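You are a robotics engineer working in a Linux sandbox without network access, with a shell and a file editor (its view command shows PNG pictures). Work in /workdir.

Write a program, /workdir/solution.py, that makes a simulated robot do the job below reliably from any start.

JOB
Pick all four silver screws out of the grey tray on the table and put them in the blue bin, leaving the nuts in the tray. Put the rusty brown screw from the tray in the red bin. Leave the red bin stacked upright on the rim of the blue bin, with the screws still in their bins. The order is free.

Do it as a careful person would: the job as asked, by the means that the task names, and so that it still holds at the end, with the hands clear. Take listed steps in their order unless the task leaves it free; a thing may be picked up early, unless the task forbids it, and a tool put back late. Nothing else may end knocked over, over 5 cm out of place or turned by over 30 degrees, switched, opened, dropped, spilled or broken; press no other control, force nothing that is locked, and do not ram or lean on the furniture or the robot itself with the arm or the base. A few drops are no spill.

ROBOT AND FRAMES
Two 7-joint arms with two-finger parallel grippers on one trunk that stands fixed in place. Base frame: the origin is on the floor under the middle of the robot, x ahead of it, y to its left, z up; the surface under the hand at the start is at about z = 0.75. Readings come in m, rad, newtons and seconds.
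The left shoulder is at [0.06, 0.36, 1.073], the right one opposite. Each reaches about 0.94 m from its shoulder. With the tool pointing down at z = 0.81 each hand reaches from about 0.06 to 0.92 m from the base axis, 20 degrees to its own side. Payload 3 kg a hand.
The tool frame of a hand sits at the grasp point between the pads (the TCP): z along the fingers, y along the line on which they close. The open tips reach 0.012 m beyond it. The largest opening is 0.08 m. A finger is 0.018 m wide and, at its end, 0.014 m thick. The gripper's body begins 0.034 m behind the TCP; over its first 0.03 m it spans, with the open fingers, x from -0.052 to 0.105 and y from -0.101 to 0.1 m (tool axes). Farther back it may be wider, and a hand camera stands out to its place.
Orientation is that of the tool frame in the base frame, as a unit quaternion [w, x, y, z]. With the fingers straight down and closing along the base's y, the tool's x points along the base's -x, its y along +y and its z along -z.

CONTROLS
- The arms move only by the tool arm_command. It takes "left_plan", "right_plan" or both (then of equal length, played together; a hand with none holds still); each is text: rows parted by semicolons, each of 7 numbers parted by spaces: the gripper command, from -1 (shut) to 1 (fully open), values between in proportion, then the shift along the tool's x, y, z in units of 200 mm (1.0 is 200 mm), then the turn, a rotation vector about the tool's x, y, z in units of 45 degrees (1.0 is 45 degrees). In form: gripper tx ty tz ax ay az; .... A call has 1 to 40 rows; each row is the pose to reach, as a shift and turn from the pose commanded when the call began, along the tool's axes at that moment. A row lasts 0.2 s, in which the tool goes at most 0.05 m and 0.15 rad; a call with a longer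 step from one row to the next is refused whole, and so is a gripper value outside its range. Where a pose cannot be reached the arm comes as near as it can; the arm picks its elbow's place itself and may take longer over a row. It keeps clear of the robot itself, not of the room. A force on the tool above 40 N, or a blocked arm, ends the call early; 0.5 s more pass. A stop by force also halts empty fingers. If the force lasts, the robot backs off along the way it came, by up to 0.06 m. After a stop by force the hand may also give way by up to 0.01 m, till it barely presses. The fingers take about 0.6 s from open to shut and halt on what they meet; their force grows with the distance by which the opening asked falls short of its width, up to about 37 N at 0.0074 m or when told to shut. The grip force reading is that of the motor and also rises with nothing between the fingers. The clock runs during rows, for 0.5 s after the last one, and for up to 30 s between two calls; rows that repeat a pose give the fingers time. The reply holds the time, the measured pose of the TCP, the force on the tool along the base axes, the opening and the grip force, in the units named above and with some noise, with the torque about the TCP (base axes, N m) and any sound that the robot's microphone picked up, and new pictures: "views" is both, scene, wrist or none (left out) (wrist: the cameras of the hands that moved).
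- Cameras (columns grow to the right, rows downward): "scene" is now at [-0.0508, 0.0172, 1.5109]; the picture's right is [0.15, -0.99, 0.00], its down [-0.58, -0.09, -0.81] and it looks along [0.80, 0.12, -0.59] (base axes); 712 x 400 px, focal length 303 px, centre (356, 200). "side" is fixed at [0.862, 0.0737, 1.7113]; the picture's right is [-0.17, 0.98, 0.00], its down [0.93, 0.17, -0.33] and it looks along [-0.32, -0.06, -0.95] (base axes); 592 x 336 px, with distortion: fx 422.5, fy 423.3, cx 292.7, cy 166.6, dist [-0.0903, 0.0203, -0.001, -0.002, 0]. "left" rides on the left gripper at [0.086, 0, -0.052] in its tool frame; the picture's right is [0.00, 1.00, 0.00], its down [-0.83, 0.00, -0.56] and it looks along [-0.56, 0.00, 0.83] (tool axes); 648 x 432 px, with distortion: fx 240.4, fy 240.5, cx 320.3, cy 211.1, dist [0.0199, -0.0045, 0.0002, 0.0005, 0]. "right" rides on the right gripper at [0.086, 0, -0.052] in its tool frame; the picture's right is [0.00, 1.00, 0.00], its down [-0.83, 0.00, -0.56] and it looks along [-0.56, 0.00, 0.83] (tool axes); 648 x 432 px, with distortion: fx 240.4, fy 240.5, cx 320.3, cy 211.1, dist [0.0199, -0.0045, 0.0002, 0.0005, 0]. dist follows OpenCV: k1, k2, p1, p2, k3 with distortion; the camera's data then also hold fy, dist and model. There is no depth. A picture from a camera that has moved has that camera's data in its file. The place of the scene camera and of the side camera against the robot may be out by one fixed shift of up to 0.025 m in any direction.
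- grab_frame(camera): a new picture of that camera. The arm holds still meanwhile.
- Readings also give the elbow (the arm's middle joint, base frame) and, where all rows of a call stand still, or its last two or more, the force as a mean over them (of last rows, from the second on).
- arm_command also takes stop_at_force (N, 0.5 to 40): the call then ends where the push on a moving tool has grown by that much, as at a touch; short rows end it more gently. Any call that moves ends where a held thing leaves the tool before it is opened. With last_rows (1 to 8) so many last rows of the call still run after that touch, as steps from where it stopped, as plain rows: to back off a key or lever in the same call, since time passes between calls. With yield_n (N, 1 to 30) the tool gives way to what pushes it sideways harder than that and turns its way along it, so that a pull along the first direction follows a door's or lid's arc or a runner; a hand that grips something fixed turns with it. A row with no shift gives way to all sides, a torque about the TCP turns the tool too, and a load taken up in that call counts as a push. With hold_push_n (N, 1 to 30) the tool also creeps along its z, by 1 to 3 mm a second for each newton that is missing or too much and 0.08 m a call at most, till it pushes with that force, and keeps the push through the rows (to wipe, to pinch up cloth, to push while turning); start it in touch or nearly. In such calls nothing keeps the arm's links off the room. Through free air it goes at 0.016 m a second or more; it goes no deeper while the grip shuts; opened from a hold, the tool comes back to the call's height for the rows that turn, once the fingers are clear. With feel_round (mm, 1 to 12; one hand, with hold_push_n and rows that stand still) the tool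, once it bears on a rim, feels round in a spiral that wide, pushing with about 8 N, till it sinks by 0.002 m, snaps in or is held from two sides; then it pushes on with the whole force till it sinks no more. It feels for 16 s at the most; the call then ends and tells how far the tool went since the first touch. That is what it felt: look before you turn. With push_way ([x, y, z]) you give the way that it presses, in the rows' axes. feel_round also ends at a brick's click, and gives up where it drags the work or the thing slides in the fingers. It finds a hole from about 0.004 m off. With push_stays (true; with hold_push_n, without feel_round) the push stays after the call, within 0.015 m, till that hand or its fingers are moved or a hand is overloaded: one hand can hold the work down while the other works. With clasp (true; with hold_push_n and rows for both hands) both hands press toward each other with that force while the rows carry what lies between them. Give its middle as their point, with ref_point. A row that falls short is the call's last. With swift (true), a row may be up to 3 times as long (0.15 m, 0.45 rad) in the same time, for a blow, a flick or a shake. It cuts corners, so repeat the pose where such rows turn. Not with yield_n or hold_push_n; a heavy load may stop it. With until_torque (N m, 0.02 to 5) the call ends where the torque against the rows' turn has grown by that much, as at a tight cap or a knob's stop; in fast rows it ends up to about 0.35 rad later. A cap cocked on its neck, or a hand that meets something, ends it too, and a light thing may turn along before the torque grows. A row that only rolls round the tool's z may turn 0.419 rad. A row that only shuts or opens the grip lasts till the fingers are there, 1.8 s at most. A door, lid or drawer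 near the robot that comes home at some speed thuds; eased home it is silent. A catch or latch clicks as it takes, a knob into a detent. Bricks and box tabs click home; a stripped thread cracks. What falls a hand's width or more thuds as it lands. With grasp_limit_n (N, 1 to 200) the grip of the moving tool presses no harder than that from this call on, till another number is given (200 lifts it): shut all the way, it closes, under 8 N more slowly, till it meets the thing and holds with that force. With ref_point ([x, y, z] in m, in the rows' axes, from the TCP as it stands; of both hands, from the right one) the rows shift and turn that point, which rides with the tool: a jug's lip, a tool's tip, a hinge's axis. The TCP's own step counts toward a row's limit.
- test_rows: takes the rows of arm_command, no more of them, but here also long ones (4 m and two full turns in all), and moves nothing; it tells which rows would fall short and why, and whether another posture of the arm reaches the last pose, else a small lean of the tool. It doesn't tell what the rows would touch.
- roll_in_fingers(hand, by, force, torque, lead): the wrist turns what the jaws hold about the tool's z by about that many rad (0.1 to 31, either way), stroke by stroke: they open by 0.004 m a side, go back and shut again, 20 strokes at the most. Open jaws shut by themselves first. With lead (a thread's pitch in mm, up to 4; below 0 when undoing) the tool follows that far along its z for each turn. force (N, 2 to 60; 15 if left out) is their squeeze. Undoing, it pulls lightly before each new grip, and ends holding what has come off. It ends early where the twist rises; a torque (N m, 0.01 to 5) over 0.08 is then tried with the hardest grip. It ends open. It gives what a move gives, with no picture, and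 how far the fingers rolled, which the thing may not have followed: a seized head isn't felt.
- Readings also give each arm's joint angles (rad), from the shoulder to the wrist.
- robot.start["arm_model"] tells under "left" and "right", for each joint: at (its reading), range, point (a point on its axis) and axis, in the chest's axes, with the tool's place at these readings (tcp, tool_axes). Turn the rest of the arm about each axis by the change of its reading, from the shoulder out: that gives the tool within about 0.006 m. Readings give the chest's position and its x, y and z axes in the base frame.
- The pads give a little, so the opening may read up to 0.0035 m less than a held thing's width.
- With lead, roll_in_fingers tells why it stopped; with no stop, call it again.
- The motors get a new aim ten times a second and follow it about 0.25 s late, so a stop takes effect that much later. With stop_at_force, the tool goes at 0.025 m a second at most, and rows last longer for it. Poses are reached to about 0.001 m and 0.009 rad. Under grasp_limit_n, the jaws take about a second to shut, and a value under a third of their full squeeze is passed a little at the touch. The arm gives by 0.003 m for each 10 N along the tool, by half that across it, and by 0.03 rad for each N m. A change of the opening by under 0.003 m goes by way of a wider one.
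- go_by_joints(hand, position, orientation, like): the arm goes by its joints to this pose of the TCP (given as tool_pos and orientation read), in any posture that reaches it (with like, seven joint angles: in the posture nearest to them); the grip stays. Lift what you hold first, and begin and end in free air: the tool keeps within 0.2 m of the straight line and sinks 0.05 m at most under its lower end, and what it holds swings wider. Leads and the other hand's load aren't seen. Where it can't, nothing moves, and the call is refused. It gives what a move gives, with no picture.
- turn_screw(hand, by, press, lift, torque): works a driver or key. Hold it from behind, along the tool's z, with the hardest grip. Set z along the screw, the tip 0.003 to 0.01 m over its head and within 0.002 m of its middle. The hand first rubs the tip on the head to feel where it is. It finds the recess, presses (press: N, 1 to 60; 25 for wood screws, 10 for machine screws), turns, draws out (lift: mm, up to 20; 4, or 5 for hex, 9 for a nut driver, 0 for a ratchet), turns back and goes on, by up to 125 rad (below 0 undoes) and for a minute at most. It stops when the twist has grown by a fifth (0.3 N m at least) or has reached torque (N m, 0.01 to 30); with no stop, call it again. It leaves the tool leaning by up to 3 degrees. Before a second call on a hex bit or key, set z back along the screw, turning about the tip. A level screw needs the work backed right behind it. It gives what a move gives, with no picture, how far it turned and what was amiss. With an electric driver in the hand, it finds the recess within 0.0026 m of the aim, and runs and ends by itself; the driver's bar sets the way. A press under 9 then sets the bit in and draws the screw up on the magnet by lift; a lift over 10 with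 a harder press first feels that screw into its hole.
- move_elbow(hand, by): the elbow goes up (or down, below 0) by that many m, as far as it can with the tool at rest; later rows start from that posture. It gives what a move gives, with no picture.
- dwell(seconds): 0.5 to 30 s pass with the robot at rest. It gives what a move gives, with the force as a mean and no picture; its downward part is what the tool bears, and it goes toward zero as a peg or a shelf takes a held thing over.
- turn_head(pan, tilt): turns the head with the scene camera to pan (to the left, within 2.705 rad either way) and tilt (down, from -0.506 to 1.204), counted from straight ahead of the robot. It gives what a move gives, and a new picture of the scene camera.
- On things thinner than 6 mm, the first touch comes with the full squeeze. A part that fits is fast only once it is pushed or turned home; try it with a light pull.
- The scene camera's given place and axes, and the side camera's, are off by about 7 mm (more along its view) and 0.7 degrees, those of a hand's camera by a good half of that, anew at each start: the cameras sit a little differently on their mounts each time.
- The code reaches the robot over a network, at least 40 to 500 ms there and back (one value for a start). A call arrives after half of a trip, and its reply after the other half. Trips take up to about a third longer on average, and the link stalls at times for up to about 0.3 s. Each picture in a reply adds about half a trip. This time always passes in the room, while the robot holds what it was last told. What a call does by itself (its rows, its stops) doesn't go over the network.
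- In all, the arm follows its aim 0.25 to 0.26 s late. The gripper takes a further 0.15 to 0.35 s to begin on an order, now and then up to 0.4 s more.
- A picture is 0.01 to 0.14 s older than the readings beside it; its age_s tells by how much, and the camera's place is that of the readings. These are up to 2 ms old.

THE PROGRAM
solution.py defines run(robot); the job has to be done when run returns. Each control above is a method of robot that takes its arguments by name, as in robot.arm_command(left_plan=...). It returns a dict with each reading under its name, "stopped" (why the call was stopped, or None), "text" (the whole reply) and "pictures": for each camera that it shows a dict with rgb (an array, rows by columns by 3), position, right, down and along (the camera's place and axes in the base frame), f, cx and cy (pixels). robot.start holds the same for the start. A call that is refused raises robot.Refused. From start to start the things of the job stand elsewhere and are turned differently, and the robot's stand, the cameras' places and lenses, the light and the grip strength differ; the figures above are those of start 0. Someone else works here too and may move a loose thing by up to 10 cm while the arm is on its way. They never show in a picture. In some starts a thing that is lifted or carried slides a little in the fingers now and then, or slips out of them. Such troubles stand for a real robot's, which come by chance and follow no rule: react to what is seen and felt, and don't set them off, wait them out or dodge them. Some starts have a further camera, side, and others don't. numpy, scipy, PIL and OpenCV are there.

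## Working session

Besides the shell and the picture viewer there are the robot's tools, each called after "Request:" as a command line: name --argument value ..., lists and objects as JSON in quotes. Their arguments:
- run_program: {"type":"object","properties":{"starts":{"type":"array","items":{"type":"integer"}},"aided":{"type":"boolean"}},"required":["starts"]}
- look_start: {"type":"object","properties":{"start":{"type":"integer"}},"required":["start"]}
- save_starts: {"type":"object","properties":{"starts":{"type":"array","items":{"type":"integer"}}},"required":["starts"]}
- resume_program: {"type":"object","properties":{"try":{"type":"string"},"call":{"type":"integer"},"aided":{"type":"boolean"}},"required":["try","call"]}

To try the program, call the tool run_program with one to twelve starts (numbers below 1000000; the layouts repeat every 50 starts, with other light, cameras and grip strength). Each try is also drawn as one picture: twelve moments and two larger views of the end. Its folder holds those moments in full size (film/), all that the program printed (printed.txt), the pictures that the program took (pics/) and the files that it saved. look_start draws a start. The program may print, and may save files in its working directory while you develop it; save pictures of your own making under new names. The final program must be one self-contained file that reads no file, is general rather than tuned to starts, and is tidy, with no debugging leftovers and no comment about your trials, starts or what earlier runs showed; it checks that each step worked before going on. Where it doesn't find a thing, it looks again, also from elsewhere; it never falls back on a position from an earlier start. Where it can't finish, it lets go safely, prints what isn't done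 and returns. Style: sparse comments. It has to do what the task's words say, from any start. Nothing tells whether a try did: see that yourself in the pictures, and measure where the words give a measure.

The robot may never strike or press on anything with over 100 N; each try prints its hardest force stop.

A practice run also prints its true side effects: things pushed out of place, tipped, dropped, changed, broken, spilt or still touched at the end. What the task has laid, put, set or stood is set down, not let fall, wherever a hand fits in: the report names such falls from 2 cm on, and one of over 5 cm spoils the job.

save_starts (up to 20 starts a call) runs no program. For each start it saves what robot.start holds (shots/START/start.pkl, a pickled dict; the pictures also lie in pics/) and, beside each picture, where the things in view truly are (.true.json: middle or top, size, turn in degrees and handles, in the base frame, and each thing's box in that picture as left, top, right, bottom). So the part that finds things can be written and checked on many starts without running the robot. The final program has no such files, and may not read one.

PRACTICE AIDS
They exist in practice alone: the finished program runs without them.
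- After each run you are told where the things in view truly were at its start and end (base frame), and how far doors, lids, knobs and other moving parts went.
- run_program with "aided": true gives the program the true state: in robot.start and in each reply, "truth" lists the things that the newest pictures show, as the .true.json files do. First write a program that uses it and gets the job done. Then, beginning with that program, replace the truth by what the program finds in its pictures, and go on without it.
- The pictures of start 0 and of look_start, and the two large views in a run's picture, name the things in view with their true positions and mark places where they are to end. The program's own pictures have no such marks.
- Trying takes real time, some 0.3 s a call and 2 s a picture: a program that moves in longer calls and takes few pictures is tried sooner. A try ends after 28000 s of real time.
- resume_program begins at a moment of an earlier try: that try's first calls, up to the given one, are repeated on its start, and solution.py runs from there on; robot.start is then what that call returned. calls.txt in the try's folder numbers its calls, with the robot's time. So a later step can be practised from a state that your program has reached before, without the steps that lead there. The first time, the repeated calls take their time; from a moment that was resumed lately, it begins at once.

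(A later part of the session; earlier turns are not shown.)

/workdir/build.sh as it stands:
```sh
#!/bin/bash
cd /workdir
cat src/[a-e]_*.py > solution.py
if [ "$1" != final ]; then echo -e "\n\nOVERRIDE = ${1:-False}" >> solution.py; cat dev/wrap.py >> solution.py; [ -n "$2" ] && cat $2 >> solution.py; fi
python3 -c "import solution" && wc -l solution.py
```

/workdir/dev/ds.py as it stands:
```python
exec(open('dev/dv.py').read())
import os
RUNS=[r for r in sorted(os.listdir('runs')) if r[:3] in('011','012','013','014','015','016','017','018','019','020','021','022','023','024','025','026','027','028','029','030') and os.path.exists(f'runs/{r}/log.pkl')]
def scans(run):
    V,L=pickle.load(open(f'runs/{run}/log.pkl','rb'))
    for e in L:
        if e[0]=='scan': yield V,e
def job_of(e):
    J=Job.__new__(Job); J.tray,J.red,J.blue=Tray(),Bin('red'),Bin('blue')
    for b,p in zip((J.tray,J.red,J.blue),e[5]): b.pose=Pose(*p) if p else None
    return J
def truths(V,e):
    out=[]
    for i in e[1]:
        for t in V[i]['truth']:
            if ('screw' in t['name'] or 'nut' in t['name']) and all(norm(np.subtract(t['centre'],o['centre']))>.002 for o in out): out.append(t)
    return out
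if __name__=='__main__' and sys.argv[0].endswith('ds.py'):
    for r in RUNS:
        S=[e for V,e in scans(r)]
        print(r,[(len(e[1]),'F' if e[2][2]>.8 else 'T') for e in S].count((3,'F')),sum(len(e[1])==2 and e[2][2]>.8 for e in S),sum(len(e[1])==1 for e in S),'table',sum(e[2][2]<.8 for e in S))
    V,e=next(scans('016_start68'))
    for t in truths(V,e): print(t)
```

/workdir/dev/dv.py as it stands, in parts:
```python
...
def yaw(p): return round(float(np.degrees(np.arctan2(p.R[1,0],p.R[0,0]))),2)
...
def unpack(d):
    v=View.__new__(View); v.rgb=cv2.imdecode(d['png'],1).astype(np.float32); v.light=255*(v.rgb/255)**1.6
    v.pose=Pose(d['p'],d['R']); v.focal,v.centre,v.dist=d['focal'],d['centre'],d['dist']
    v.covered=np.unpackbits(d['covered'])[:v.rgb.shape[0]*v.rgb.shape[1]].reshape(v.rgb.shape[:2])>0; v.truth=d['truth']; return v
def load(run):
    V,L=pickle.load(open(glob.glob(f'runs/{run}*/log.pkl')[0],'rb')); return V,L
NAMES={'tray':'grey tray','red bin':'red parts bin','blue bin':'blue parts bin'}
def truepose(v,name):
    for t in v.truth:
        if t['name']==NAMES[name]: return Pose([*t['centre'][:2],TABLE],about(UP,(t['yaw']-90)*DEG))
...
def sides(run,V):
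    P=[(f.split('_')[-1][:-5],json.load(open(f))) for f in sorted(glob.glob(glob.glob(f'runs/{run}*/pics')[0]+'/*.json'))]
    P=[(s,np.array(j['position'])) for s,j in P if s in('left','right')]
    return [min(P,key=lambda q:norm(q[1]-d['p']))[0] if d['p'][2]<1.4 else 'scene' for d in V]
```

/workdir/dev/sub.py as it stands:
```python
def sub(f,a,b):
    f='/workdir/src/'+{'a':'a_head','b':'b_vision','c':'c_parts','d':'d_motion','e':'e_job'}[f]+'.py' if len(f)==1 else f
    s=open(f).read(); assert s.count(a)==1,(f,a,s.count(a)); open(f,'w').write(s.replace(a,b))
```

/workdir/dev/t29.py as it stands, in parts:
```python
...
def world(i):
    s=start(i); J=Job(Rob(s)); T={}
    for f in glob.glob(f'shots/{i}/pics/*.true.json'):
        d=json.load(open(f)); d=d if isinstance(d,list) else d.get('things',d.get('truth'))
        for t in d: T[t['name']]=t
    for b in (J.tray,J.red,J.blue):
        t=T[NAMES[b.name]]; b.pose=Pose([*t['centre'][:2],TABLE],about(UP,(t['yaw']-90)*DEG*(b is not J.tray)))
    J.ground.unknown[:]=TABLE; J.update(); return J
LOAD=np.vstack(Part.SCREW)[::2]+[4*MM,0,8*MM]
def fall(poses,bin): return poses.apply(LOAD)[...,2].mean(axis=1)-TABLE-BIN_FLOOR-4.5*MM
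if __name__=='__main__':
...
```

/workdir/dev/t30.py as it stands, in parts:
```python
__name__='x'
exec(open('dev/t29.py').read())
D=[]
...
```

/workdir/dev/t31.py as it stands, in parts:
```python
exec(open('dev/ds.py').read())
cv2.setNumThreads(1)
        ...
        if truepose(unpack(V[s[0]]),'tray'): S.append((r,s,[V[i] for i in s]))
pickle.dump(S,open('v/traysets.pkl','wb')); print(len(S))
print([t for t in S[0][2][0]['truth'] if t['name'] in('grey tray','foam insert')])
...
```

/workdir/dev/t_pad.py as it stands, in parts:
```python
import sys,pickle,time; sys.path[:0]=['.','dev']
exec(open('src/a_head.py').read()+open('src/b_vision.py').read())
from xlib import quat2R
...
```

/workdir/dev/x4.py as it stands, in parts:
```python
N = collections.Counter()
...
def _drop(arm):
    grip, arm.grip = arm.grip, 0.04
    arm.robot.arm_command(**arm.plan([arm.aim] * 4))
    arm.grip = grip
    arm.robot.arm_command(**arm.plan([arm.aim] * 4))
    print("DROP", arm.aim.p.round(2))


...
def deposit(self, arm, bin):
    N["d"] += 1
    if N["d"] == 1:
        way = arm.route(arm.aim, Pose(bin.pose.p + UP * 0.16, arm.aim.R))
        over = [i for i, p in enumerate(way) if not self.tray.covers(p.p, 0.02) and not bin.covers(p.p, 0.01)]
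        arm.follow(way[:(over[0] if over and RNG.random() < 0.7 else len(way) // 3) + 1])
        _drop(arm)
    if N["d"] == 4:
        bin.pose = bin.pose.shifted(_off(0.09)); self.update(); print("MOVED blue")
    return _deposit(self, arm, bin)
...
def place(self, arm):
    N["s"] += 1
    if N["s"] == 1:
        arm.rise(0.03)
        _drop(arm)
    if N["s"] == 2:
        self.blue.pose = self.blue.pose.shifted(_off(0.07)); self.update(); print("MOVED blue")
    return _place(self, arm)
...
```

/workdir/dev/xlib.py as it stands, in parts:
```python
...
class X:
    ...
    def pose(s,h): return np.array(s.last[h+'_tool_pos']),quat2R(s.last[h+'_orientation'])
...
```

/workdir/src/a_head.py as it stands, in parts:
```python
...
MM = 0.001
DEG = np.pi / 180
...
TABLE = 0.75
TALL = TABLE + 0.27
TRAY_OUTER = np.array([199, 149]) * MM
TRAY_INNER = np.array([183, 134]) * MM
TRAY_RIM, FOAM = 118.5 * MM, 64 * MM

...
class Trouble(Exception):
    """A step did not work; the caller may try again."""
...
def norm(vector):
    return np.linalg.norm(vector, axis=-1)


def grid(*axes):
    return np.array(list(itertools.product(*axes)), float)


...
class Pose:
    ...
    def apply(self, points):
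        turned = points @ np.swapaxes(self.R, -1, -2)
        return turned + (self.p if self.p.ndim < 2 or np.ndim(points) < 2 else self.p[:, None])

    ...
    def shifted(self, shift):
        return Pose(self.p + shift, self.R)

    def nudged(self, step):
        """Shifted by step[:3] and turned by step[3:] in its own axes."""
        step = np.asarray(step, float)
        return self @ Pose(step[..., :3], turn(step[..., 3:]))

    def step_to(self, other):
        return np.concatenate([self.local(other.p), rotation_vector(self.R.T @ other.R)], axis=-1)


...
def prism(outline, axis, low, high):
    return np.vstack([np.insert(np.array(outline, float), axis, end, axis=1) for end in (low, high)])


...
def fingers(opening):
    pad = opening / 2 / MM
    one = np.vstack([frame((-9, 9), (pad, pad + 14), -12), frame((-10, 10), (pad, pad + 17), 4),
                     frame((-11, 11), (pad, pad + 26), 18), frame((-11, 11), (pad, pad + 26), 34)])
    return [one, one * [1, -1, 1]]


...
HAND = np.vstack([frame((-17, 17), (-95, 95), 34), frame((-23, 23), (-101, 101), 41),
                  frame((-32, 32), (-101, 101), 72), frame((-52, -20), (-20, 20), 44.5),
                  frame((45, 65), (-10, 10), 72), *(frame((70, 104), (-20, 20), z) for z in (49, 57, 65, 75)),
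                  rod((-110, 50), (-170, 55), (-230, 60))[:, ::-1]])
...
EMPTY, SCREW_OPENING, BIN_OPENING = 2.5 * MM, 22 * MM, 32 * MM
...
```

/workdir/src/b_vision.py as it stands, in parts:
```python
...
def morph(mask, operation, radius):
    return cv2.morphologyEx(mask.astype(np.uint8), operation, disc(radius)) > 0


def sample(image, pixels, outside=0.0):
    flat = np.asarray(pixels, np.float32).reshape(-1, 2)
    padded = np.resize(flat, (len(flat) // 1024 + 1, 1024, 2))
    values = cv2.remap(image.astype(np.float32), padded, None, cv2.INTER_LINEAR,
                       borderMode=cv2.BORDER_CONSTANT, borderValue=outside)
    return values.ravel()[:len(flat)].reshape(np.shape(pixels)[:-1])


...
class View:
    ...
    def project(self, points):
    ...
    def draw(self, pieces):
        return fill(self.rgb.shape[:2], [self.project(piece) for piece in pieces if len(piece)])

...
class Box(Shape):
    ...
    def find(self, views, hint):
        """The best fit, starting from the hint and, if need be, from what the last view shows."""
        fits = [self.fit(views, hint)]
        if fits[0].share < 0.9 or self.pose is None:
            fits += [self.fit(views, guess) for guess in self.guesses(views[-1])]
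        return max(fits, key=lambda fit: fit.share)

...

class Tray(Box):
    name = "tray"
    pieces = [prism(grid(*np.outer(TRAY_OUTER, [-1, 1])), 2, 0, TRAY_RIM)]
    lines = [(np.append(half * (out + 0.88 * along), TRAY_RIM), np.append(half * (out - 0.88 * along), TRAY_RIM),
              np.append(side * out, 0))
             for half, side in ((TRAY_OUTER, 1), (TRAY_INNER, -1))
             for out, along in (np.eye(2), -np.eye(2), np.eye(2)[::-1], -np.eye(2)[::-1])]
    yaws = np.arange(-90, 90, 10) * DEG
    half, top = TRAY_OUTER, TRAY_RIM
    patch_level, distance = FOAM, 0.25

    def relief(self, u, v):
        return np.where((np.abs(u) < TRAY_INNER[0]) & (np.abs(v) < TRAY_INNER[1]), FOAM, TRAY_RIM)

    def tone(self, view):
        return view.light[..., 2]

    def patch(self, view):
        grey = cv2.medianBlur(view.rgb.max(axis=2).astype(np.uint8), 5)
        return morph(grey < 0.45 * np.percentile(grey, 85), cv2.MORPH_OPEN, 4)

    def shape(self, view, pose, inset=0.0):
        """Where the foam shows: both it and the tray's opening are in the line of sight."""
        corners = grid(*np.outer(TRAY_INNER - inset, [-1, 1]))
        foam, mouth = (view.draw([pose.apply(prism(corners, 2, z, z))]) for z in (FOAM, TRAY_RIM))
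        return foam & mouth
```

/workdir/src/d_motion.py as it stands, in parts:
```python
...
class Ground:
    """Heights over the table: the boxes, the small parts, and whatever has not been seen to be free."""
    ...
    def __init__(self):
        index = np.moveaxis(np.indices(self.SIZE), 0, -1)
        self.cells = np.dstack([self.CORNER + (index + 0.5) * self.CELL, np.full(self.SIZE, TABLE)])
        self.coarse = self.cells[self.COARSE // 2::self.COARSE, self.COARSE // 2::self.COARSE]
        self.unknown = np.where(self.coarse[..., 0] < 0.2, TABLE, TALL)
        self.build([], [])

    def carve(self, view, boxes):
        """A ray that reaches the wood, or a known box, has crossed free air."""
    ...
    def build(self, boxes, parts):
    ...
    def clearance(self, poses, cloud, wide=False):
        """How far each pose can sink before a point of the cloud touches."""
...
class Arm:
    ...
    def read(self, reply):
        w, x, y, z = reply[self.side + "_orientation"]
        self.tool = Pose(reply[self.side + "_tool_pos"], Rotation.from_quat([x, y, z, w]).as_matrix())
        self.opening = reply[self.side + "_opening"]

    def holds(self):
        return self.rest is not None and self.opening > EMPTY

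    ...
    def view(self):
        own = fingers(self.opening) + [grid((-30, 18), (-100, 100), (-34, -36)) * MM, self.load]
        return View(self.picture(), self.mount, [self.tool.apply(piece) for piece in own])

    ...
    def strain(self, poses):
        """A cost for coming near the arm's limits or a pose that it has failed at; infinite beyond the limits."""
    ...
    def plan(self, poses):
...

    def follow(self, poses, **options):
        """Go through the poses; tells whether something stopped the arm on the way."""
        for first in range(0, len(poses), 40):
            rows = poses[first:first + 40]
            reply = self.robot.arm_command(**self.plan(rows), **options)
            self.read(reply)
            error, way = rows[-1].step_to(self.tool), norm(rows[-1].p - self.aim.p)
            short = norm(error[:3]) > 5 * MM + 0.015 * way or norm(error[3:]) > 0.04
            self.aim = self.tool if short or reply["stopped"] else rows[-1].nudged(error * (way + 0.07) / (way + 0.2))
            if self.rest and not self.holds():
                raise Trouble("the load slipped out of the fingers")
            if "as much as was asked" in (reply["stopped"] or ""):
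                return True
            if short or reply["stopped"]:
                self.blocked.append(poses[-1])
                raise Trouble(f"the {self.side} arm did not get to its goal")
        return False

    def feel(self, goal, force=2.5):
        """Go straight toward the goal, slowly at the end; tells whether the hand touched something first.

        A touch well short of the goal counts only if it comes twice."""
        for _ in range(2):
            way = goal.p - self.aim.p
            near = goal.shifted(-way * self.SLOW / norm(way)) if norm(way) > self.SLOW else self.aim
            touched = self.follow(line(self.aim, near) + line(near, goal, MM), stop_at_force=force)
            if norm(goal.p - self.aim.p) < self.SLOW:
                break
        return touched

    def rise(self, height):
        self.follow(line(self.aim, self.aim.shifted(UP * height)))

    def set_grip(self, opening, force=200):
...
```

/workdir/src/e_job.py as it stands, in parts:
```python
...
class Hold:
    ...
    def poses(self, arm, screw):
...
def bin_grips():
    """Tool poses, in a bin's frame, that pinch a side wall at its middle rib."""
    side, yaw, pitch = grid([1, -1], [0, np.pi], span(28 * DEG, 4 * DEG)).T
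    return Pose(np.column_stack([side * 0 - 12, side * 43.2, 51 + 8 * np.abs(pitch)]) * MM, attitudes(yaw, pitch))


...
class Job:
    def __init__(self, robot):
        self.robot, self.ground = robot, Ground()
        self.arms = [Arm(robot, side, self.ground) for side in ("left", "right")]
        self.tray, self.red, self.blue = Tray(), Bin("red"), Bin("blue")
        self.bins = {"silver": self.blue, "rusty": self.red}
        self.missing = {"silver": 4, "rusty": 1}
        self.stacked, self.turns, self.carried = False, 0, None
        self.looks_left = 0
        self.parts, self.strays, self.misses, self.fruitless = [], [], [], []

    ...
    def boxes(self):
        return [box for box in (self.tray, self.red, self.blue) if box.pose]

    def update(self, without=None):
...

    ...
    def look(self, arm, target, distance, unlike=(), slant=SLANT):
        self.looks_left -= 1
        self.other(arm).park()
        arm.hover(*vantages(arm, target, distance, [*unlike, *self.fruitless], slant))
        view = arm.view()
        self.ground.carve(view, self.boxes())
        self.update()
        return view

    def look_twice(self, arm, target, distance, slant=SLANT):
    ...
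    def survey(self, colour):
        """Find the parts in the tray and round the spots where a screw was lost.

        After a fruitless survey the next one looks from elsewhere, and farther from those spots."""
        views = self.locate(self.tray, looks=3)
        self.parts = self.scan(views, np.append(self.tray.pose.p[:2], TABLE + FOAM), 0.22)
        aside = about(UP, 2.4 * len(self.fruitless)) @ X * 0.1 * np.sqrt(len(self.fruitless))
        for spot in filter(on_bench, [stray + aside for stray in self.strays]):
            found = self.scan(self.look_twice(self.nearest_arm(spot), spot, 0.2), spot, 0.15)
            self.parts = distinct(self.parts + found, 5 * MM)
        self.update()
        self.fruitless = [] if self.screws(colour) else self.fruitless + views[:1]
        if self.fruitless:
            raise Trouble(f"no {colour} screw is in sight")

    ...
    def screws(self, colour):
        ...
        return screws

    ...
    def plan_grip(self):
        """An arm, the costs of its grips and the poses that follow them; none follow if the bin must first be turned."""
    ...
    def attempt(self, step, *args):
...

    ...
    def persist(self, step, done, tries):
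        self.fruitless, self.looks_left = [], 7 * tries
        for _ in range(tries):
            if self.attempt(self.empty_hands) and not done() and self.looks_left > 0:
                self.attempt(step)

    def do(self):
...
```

```bash
cd /workdir && python3 - <<'E'
import sys; sys.path.insert(0,'dev')
from sub import sub
s=open('src/b_vision.py').read()
a=s.index('class Tray(Box)')
s=s[:a]+'''class Tray(Box):
    name = "tray"
    pieces = [prism(grid(*np.outer(TRAY_OUTER, [-1, 1])), 2, 0, TRAY_RIM)]
    lines = [(np.append(half * (out + 0.88 * along), z), np.append(half * (out - 0.88 * along), z),
              np.append(side * out, 0))
             for half, z, side in ((TRAY_OUTER, TRAY_RIM, 1), (TRAY_INNER, TRAY_RIM, -1), (FOAM_HALF, FOAM, -1))
             for out, along in (np.eye(2), -np.eye(2), np.eye(2)[::-1], -np.eye(2)[::-1])]
    yaws = np.arange(-90, 90, 10) * DEG
    half, top = TRAY_OUTER, TRAY_RIM
    patch_level, distance = FOAM, 0.25

    def relief(self, u, v):
        return np.where((np.abs(u) < TRAY_INNER[0]) & (np.abs(v) < TRAY_INNER[1]), FOAM, TRAY_RIM)

    def tone(self, view):
        return 100 * np.log(view.rgb[..., 2] + 30)

    def patch(self, view):
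        grey = cv2.medianBlur(view.rgb.max(axis=2).astype(np.uint8), 5)
        return morph(grey < 0.45 * np.percentile(grey, 85), cv2.MORPH_OPEN, 4)

    def section(self, view, pose, z, inset=0.0):
        return view.draw([pose.apply(prism(grid(*np.outer(TRAY_INNER - inset, [-1, 1])), 2, z, z))])

    def shape(self, view, pose, inset=0.0):
        """Where the foam shows: both it and the tray's opening are in the line of sight."""
        return self.section(view, pose, FOAM, inset) & self.section(view, pose, TRAY_RIM, inset)

    def outline(self, view, pose):
        """Leaves out the foam's edge where a wall hides it, and the rim where the picture is burnt out."""
        points, normals = super().outline(view, pose)
        pixels = view.project(pose.apply(points))
        unhidden = sample(self.section(view, pose, TRAY_RIM), pixels - 4 * normals) > 0.5
        unburnt = sample(view.rgb[..., 2], pixels + 4 * normals) < 240
        keep = np.where(points[:, 2] < TRAY_RIM, unhidden, unburnt)
        return points[keep], normals[keep]
'''
open('src/b_vision.py','w').write(s)
sub('a','''TRAY_RIM, FOAM =''','''FOAM_HALF = np.array([180, 132]) * MM
TRAY_RIM, FOAM =''')
E
cat > dev/t32.py <<'E'
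exec(open('dev/ds.py').read())
cv2.setNumThreads(1)
S=pickle.load(open('v/traysets.pkl','rb'))
TONES={'log30':lambda s,v:100*np.log(v.rgb[...,2]+30),'log100':lambda s,v:200*np.log(v.rgb[...,2]+100),'lin':lambda s,v:v.rgb[...,2],'g':lambda s,v:v.light[...,2]}
for nm in sys.argv[1:]:
    if nm in TONES: Tray.tone=TONES[nm]
    rng=np.random.default_rng(0); one=[];many=[];bad=[]
    for r,s,ds in S:
        vs=[unpack(d) for d in ds]; P=truepose(vs[0],'tray'); b=Tray()
        for i,v in zip(s,vs):
            a=rng.uniform(0,7); f=b.find([v],P.nudged([.03*np.cos(a),.03*np.sin(a),0,0,0,.05])); e=norm(f.pose.p-P.p)*1e3
            one.append((f.share,e))
            if e>5 or f.share<.6: bad.append((r[4:].replace('start',''),i,round(f.share,2),round(e)))
        if len(vs)>1:
            f=b.find(vs,f.pose); many.append((f.share,norm(f.pose.p-P.p)*1e3))
    one,many=np.array(one),np.array(many)
    print(nm,'one share',np.percentile(one[:,0],[0,10,50]).round(2),'err',np.percentile(one[:,1],[50,90,100]).round(1),'many share',np.percentile(many[:,0],[0,10,50]).round(2),'err',np.percentile(many[:,1],[50,90,100]).round(1),'\n   ',bad)
E
(python3 dev/t32.py log30 lin > v/o0.txt & python3 dev/t32.py log100 g > v/o1.txt; wait); cat v/o0.txt v/o1.txt
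```

```text
log30 one share [0.59 0.84 0.93] err [ 1.4  2.3 23.1] many share [0.86 0.87 0.93] err [0.6 1.  1.1] 
    [('53', 10, np.float64(0.59), 23), ('63', 11, np.float64(0.78), 12)]
lin one share [0.73 0.84 0.94] err [ 1.3  2.2 23.2] many share [0.84 0.87 0.93] err [0.6 1.  1.1] 
    [('166', 17, np.float64(0.74), 23)]
log100 one share [0.65 0.88 0.96] err [1.4 2.  8.3] many share [0.88 0.9  0.94] err [0.6 1.  1.1] 
    [('63', 11, np.float64(0.65), 8)]
g one share [0.41 0.75 0.89] err [ 1.2  2.4 23.2] many share [0.78 0.81 0.89] err [0.6 1.  1.1] 
    [('166', 17, np.float64(0.74), 23), ('166', 21, np.float64(0.41), 16)]
```

```bash
cd /workdir && sed -i 's/return 100 \* np.log(view.rgb\[..., 2\] + 30)/return 200 * np.log(view.rgb[..., 2] + 100)/' src/b_vision.py && cat > dev/t33.py <<'E'
__name__='x'
exec(open('dev/t29.py').read().replace('def fall','def fall_'))
V,L=load(sys.argv[1]); J=world(int(sys.argv[2])); J.ground=G=Ground()
for a in J.arms: a.ground=G
for d in V:
    if d['p'][2]<1.4 and d['covered'].any():
        v=unpack(d); G.carve(v,J.boxes()); G.build(J.boxes(),[]) if not hasattr(G,'b') else None; G.b=1
J.update()
arm,cost,later=J.plan_grip(); print(arm.side,cost.min(),len(later))
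g=bin_grips(); cl=G.clearance(J.red.pose@g,np.vstack([HAND]+fingers(BIN_OPENING))); print((cl*1e3).round().reshape(4,-1)); print([np.isfinite(a.strain(J.red.pose@g)).reshape(4,-1).sum(1) for a in J.arms])
im=cv2.applyColorMap(np.uint8((G.tight-TABLE)/.27*255),cv2.COLORMAP_TURBO)[::-1,::-1][40:560,150:750]
v=unpack(V[-1]); w=v.rgb[...,::-1].astype(np.uint8).copy(); w[morph(v.wood,cv2.MORPH_GRADIENT,1)]=(0,255,0)
cv2.imwrite('v/a.png',np.hstack([im,np.pad(w,((0,88),(0,0),(0,0)))]))
E
python3 dev/t33.py 028_start165 165
```

```text
left 0.01265702907497254 2
[[-141. -141. -141. -141. -140. -140. -140. -140. -140. -140. -140. -141. -141. -141. -141.]
 [-141. -141. -141. -141. -140. -140. -140. -140. -140. -140. -140. -141. -141. -141. -141.]
 [ -17.  -13.   -9.    6.    7.    8.    9.   10.    9.    8.    7.    6.    3.   -1.   -4.]
 [   2.    3.    5.    6.    7.    8.    9.   10.    9.    8.    7.    6.   -9.  -13.  -17.]]
[array([ 0, 15,  0, 15]), array([15,  6, 15,  0])]
```

View /workdir/v/a.png

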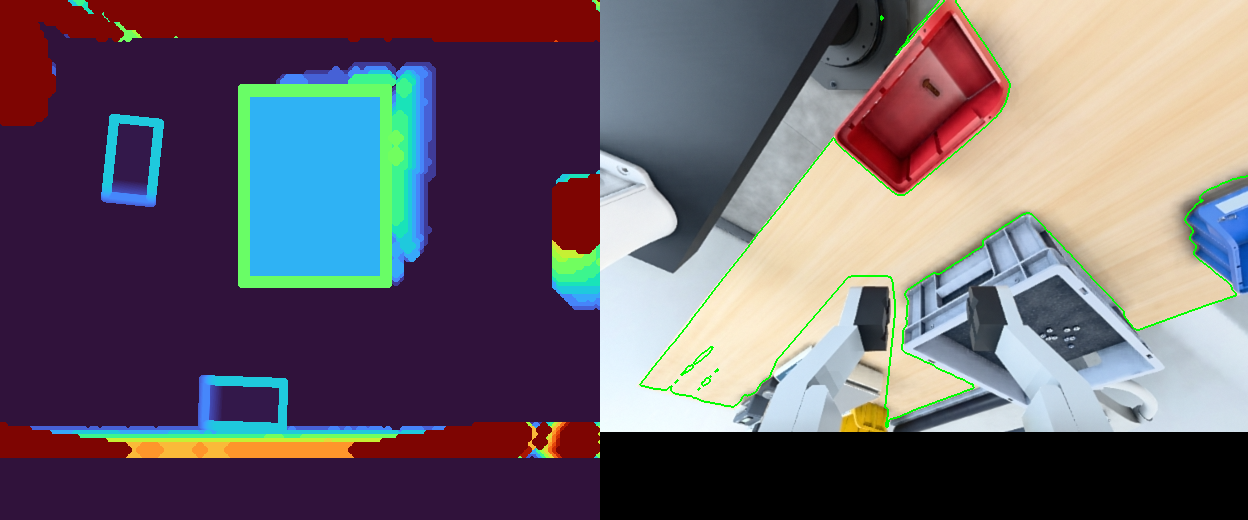

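```bash
cd /workdir && awk '/MOVED red/{f=1} f' runs/028_start165/trace.txt | sed -E 's/ p\/r -?0.0\/0.0//g; s/ +/ /g; s/ 0.75 \]/]/g' | cut -c1-150 | head -16; cat > dev/t34.py <<'E'
__name__='x'
exec(open('dev/t29.py').read().replace('def fall','def fall_'))
V,L=load(sys.argv[1]); J=world(int(sys.argv[2])); J.ground=G=Ground()
for a in J.arms: a.ground=G
true={b:b.pose for b in J.boxes()}
first={n:min(e[2][-1] for e in L if e[0]=='refine' and e[1]==n and len(e[2])>1) for n in NAMES}
g=bin_grips()
for i,d in enumerate(V):
    if d['p'][2]<1.4 and d['covered'].any():
        v=unpack(d); G.carve(v,[b for b in true if i>first[b.name]])
        if i in (8,12,30,55,60,64):
            J.update(); print(i,(G.clearance(J.red.pose@g,np.vstack([HAND]+fingers(BIN_OPENING)))*1e3).round().reshape(4,-1)[3])
print(J.red.pose.p, yaw(J.red.pose))
for dx in (-.001,-.002,-.003): print(dx,(G.clearance(J.red.pose.shifted(X*dx)@g,np.vstack([HAND]+fingers(BIN_OPENING)))*1e3).round().reshape(4,-1)[3])
E
python3 dev/t34.py 028_start165 165
```

```text
MOVED red
[625s] take_red (left, ..., ((poses, 0.0300), (poses, 0.0100)))
 refine red bin (v61) step [0. 0. 0. 0. 0. 0.] share 0.00
the red bin has moved
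[632s] stack ()
 find blue bin ((v62), [0.7786 0.3147] yaw 173.8) -> ([0.7787 0.3146] yaw 173.9, 0.8538, [0. 0. 0.])
 find blue bin ((v62, v63), [0.7787 0.3146] yaw 173.9) -> ([0.7784 0.3147] yaw 173.8, 0.9082, [ 0.0019 -0.0011 -0.0005])
 learn_tilt left ([ 0.0019 -0.0011 -0.0005]) -> [-6.2236 -0.1763 0.5325]
 find red bin ((v64), [0.3312 0.1389] yaw 88.4) -> ([0.2924 0.0942] yaw 88.4, 1.0000, [0. 0. 0.])
 find red bin ((v64, v65), [0.2924 0.0942] yaw 88.4) -> ([0.292 0.094] yaw 88.4, 0.9982, [ 0.003 -0.0005 -0.0002])
 learn_tilt left ([ 0.003 -0.0005 -0.0002]) -> [-5.7193 -0.257 0.4928]
[662s] take_red (left, ..., ((poses, 0.0300), (poses, 0.0100)))
the left arm cannot get there
[663s] stack ()
 find blue bin ((v66), [0.7784 0.3147] yaw 173.8) -> ([0.7788 0.3147] yaw 173.7, 0.9964, [0. 0. 0.])
 find blue bin ((v66, v67), [0.7788 0.3147] yaw 173.7) -> ([0.7785 0.3147] yaw 173.8, 0.9943, [-0.0022 -0.0006 -0.0017])
12 [-177. -178. -181. -181. -183. -184. -184. -185. -184. -184. -183. -181. -181. -178. -177.]
30 [-177. -178. -181. -181. -183. -184. -184. -185. -184. -184. -183. -181. -181. -178. -177.]
55 [-177. -178. -181. -181. -183. -184. -184. -185. -184. -184. -183. -181. -181. -178. -177.]
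60 [-177. -178. -181. -181. -183. -184. -184. -185. -184. -184. -183. -181. -181. -178. -177.]
64 [-177. -178. -181. -181. -183. -184. -184. -185. -184. -184. -183. -181. -181. -178. -177.]
[0.292 0.094 0.75 ] 88.0
-0.001 [-177. -178. -181. -181. -183. -184. -184. -185. -184. -184. -183. -181. -181. -178. -177.]
-0.002 [-177. -180. -181. -181. -183. -184. -184. -185. -185. -184. -183. -181. -181. -180. -177.]
-0.003 [-177. -180. -181. -183. -183. -184. -185. -185. -185. -184. -183. -181. -181. -180. -177.]
```

```bash
cd /workdir && python3 - <<'E'
import sys; sys.path.insert(0,'dev')
from sub import sub
sub('d','''        self.unknown = np.where(self.coarse[..., 0] < 0.2, TABLE, TALL)
''','''        # Right before the robot there is room to move, though not for certain a table to put things on.
        self.unknown = np.where(self.coarse[..., 0] < 0.3, TABLE + 2 * MM, TALL)
''')
s=open('src/d_motion.py').read()
a=s.index('    def follow(self'); b=s.index('    def feel(self')
s=s[:a]+'''    def follow(self, poses, **options):
        """Go through the poses; tells whether the hand touched something on the way."""
        for first in range(0, len(poses), 40):
            rows = poses[first:first + 40]
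            reply = self.robot.arm_command(**self.plan(rows), **options)
            self.read(reply)
            stopped = reply["stopped"] or ""
            error, way = rows[-1].step_to(self.tool), norm(rows[-1].p - self.aim.p)
            short = stopped or norm(error[:3]) > 5 * MM + 0.015 * way or norm(error[3:]) > 0.04
            self.aim = self.tool if short else rows[-1].nudged(error * (way + 0.07) / (way + 0.2))
            if self.rest and "left the tool" in stopped:
                self.set_grip(0)
            if self.rest and not self.holds():
                raise Trouble("the load slipped out of the fingers")
            if "as much as was asked" in stopped:
                return True
            if short:
                self.blocked.append(poses[-1])
                raise Trouble(f"the {self.side} arm did not get to its goal")
        return False

'''+s[b:]
open('src/d_motion.py','w').write(s)
sub('e','''        self.parts, self.strays, self.misses, self.fruitless = [], [], [], []''','''        self.parts, self.strays, self.misses = [], [], []''')
sub('e','''        self.looks_left = 0
''','''        self.last_view, self.fruitless, self.searches, self.looks_left = None, [], 0, 0
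''')
sub('e','''        view = arm.view()
        self.ground.carve(view, self.boxes())
        self.update()
        return view
''','''        self.last_view = arm.view()
        self.ground.carve(self.last_view, self.boxes())
        self.update()
        return self.last_view
''')
sub('e','''        """Find the parts in the tray and round the spots where a screw was lost.

        After a fruitless survey the next one looks from elsewhere, and farther from those spots."""''','''        """Find the parts in the tray and round the spots where a screw was lost, farther out each time in vain."""''')
sub('e','''2.4 * len(self.fruitless)) @ X * 0.1 * np.sqrt(len(self.fruitless))''','''2.4 * self.searches) @ X * 0.1 * np.sqrt(self.searches)''')
sub('e','''        self.fruitless = [] if self.screws(colour) else self.fruitless + views[:1]
        if self.fruitless:
''','''        self.searches = 0 if self.screws(colour) else self.searches + 1
        if self.searches:
''')
sub('e','''        self.fruitless, self.looks_left = [], 7 * tries
        for _ in range(tries):
            if self.attempt(self.empty_hands) and not done() and self.looks_left > 0:
                self.attempt(step)
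''','''        """Repeat the step till done; after a failure, look from other sides."""
        self.fruitless, self.searches, self.looks_left = [], 0, 7 * tries
        for _ in range(tries):
            if self.attempt(self.empty_hands) and not done() and self.looks_left > 0:
                worked = self.attempt(step)
                self.fruitless = [] if worked or not self.last_view else self.fruitless[-1:] + [self.last_view]
''')
sub('dev/x4.py','''    arm.robot.arm_command(**arm.plan([arm.aim] * 4))
    print("DROP", arm.aim.p.round(2))
''','''    arm.read(arm.robot.arm_command(**arm.plan([arm.aim] * 4)))
    print("DROP", arm.aim.p.round(2))
    raise Trouble("staged slip")
''')
sub('dev/x4.py','''    if N["d"] == 1:
        way''','''    if N["d"] == 1:
        arm.rise(0.04)
        way''')
sub('dev/x4.py','''        arm.rise(0.03)
        _drop(arm)''','''        arm.rise(0.01)
        _drop(arm)''')
E
./build.sh False dev/x4.py && python3 dev/t34.py 028_start165 165 | head -2
```

```text
1612 solution.py
12 [ 2.  3.  5.  6.  7.  8.  9. 10.  9.  8.  7.  6.  3. -1. -5.]
30 [ 2.  3.  5.  6.  7.  8.  9. 10.  9.  8.  7.  6.  3. -1. -5.]
```

Request:
run_program --starts '[165,166]' --aided true

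```text
start 165: the program ran to its end; ended at 1458 s after 750 calls; force stops 0; side effects: screw was dropped, not set down; button head screw was let fall 12 cm into its place; picture: runs/029_start165/film.png
truly, at the start (base frame, m): button head screw middle [0.678, 0.01, 0.826], turned -90.0 degrees; blue parts bin middle [0.779, 0.315, 0.787], turned -96.0 degrees; button head screw middle [0.666, -0.11, 0.819], turned -90.0 degrees; button head screw middle [0.738, -0.11, 0.826], turned -90.0 degrees; button head screw middle [0.786, -0.11, 0.819], turned -90.0 degrees; rusty screw middle [0.666, -0.05, 0.819], turned -90.0 degrees; red parts bin middle [0.292, 0.094, 0.787], turned 178.0 degrees; blue bin's stacking rim top [0.78, 0.315, 0.819], turned -96.0 degrees; pick-up magnet middle [0.63, 0.56, 0.783], turned -90.0 degrees; grey tray middle [0.728, -0.05, 0.809], turned -90.0 degrees; foam insert middle [0.728, -0.05, 0.784], turned -90.0 degrees; hex nut middle [0.763, -0.037, 0.817], turned -71.0 degrees; hex nut middle [0.754, -0.018, 0.817], turned -105.0 degrees; hex nut middle [0.78, -0.035, 0.817], turned -48.0 degrees; hex nut middle [0.785, -0.024, 0.817], turned -85.0 degrees; hex nut middle [0.776, 0.007, 0.817], turned -62.0 degrees
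truly, at the end (base frame, m): blue parts bin middle [0.78, 0.319, 0.787], turned -96.0 degrees; button head screw middle [0.804, 0.122, 0.754], turned -94.0 degrees; rusty screw middle [0.759, 0.31, 0.827], turned -3.0 degrees; red parts bin middle [0.778, 0.319, 0.857], turned -96.0 degrees; blue bin's stacking rim top [0.781, 0.319, 0.819], turned -96.0 degrees; pick-up magnet middle [0.63, 0.56, 0.783], turned -90.0 degrees; top right small parts cabinet drawer middle [0.943, 0.546, 0.944], slid to 0.0 (shut 0.0, open 0.125); middle right small parts cabinet drawer middle [0.943, 0.546, 0.864], slid to 0.0 (shut 0.0, open 0.125); bottom right small parts cabinet drawer middle [0.943, 0.546, 0.783], slid to 0.0 (shut 0.0, open 0.125); gauge lifting knob middle [0.55, -0.815, 0.919], slid to -0.0 (shut 0.0, open 0.025); scale power key middle [0.522, -0.549, 0.784], slid to -0.0 (shut 0.0, open 0.002); scale tare key middle [0.522, -0.585, 0.784], slid to -0.0 (shut 0.0, open 0.002); top third small parts cabinet drawer middle [0.943, 0.625, 0.944], slid to 0.0 (shut 0.0, open 0.125); middle third small parts cabinet drawer middle [0.943, 0.625, 0.864], slid to 0.0 (shut 0.0, open 0.125); scale part dial middle [0.531, -0.692, 0.793], turned to -45.0 degrees (shut -45.0, open 45.0); hex nut middle [0.763, -0.038, 0.817], turned -71.0 degrees
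truly, parts that move: scale power key slides from 0 (shut) to 2 (open) mm: -0 at the start, -0 to -0 on the way, -0 at the end; scale tare key slides from 0 (shut) to 2 (open) mm: -0 at the start, -0 to -0 on the way, -0 at the end; scale part dial turns from -45 (shut) to 45 (open) degrees: -45 at the start, -45 to -45 on the way, -45 at the end; gauge lifting knob slides from 0 (shut) to 25 (open) mm: -0 at the start, -0 to -0 on the way, -0 at the end; top right small parts cabinet drawer slides from 0 (shut) to 125 (open) mm: 0 at the start, 0 to 0 on the way, 0 at the end; middle right small parts cabinet drawer slides from 0 (shut) to 125 (open) mm: 0 at the start, 0 to 0 on the way, 0 at the end; top third small parts cabinet drawer slides from 0 (shut) to 125 (open) mm: 0 at the start, 0 to 0 on the way, 0 at the end; bottom right small parts cabinet drawer slides from 0 (shut) to 125 (open) mm: 0 at the start, 0 to 0 on the way, 0 at the end
DROP [0.82 0.13 0.91]|staged slip|MOVED screw|MOVED blue|the screw has not arrived in the blue bi|no silver screw is in sight|no hand can take hold of the screw|no silver screw is in sight|no hand can take hold of the screw|no silver screw is in sight|the left arm did not get to its goal|no hand can take hold of the screw|no hand can take hold of the screw|no silver screw is in sight|no hand can take hold of the screw|no silver screw is in sight|no hand can take hold of the screw|MOVED red|the red bin has moved|DROP [0.33 0.08 0.84]|staged slip|MOVED blue|check [0. 0. 0. 0. 0. 0.] 0|Traceback (most recent call last):|RuntimeError: practice cap on calls|
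cpu 86 views 145

start 166: the program ran to its end; ended at 1361 s after 690 calls; force stops 0; side effects: screw was dropped, not set down; button head screw was let fall 14 cm into its place; picture: runs/029_start166/film.png
truly, at the start (base frame, m): button head screw middle [0.7, -0.116, 0.826], turned -90.0 degrees; blue parts bin middle [0.669, 0.161, 0.787], turned -144.0 degrees; button head screw middle [0.688, -0.236, 0.819], turned -90.0 degrees; button head screw middle [0.76, -0.236, 0.826], turned -90.0 degrees; button head screw middle [0.808, -0.236, 0.819], turned -90.0 degrees; rusty screw middle [0.688, -0.176, 0.819], turned -90.0 degrees; red parts bin middle [0.334, -0.164, 0.787], turned 113.0 degrees; blue bin's stacking rim top [0.67, 0.16, 0.819], turned -144.0 degrees; scale power key middle [0.472, -0.599, 0.784], slid to -0.0 (shut 0.0, open 0.002); hex nut middle [0.805, -0.104, 0.817], turned -39.0 degrees; hex nut middle [0.798, -0.119, 0.817], turned -62.0 degrees; scale tare key middle [0.472, -0.635, 0.784], slid to -0.0 (shut 0.0, open 0.002)
truly, at the end (base frame, m): button head screw middle [0.635, 0.189, 0.758], turned 140.0 degrees; blue parts bin middle [0.669, 0.161, 0.787], turned -144.0 degrees; button head screw middle [0.659, 0.175, 0.757], turned -143.0 degrees; button head screw middle [0.656, 0.184, 0.762], turned -74.0 degrees; button head screw middle [0.743, -0.005, 0.755], turned -91.0 degrees; red parts bin middle [0.334, -0.164, 0.787], turned 113.0 degrees; blue bin's stacking rim top [0.67, 0.16, 0.819], turned -144.0 degrees; scale power key middle [0.472, -0.599, 0.784], slid to -0.0 (shut 0.0, open 0.002); scale tare key middle [0.472, -0.635, 0.784], slid to -0.0 (shut 0.0, open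 0.002); gauge lifting knob middle [0.5, -0.865, 0.919], slid to -0.0 (shut 0.0, open 0.025); scale part dial middle [0.481, -0.742, 0.793], turned to -45.0 degrees (shut -45.0, open 45.0); gauge power key middle [0.485, -0.865, 0.886], slid to -0.0 (shut 0.0, open 0.002); counting scale middle [0.57, -0.67, 0.782], turned -90.0 degrees; pick-up magnet middle [0.58, 0.51, 0.783], turned -90.0 degrees; tapped test plate middle [0.56, 0.69, 0.76], turned -90.0 degrees
truly, parts that move: scale power key slides from 0 (shut) to 2 (open) mm: -0 at the start, -0 to -0 on the way, -0 at the end; scale tare key slides from 0 (shut) to 2 (open) mm: -0 at the start, -0 to -0 on the way, -0 at the end; gauge lifting knob slides from 0 (shut) to 25 (open) mm: -0 at the start, -0 to -0 on the way, -0 at the end; scale part dial turns from -45 (shut) to 45 (open) degrees: -45 at the start, -45 to -45 on the way, -45 at the end; gauge power key slides from 0 (shut) to 2 (open) mm: -0 at the start, -0 to -0 on the way, -0 at the end; middle right small parts cabinet drawer slides from 0 (shut) to 125 (open) mm: 0 at the start, 0 to 0 on the way, 0 at the end; top right small parts cabinet drawer slides from 0 (shut) to 125 (open) mm: 0 at the start, 0 to 0 on the way, 0 at the end; bottom right small parts cabinet drawer slides from 0 (shut) to 125 (open) mm: 0 at the start, 0 to 0 on the way, 0 at the end
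rew|no screw lies where one was seen|MOVED blue|no silver screw is in sight|no hand can take hold of the screw|no silver screw is in sight|no hand can take hold of the screw|no hand can take hold of the screw|no silver screw is in sight|no silver screw is in sight|no silver screw is in sight|no silver screw is in sight|no silver screw is in sight|no silver screw is in sight|MOVED red|the red bin has moved|the left arm cannot get there|the left arm cannot get there|the left arm cannot get there|the left arm cannot get there|the left arm cannot get there|the left arm cannot get there|the left arm cannot get there|Not done: 1 silver screw(s) not put in t|Not done: the red bin is not stacked on 
cpu 93 views 139
```

```bash
cd /workdir; ls; wc -l src/*.py; cat build.sh; cat tr.sh
```

```text
build.sh
dev
mont.py
pics
runs
shots
solution.py
src
src_023
start0
summ.py
tr.sh
v
  166 src/a_head.py
  351 src/b_vision.py
  111 src/c_parts.py
  261 src/d_motion.py
  496 src/e_job.py
 1385 total
#!/bin/bash
cd /workdir
cat src/[a-e]_*.py > solution.py
if [ "$1" != final ]; then echo -e "\n\nOVERRIDE = ${1:-False}" >> solution.py; cat dev/wrap.py >> solution.py; [ -n "$2" ] && cat $2 >> solution.py; fi
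python3 -c "import solution" && wc -l solution.py
#!/bin/bash
# compact trace: tr.sh run [from-regex] [lines]
grep -v "find \|refine\|calibrate" runs/$1/trace.txt | awk -v p="${2:-.}" '$0~p{f=1} f' | sed -E 's/silver/s/g; s/lying/L/g; s/standing/S/g; s/ +/ /g; s/\[ /[/g; s/0000000000001//; s/plan_pick .* -> /plan /' | uniq | cut -c1-${4:-210} | head -${3:-60}
```

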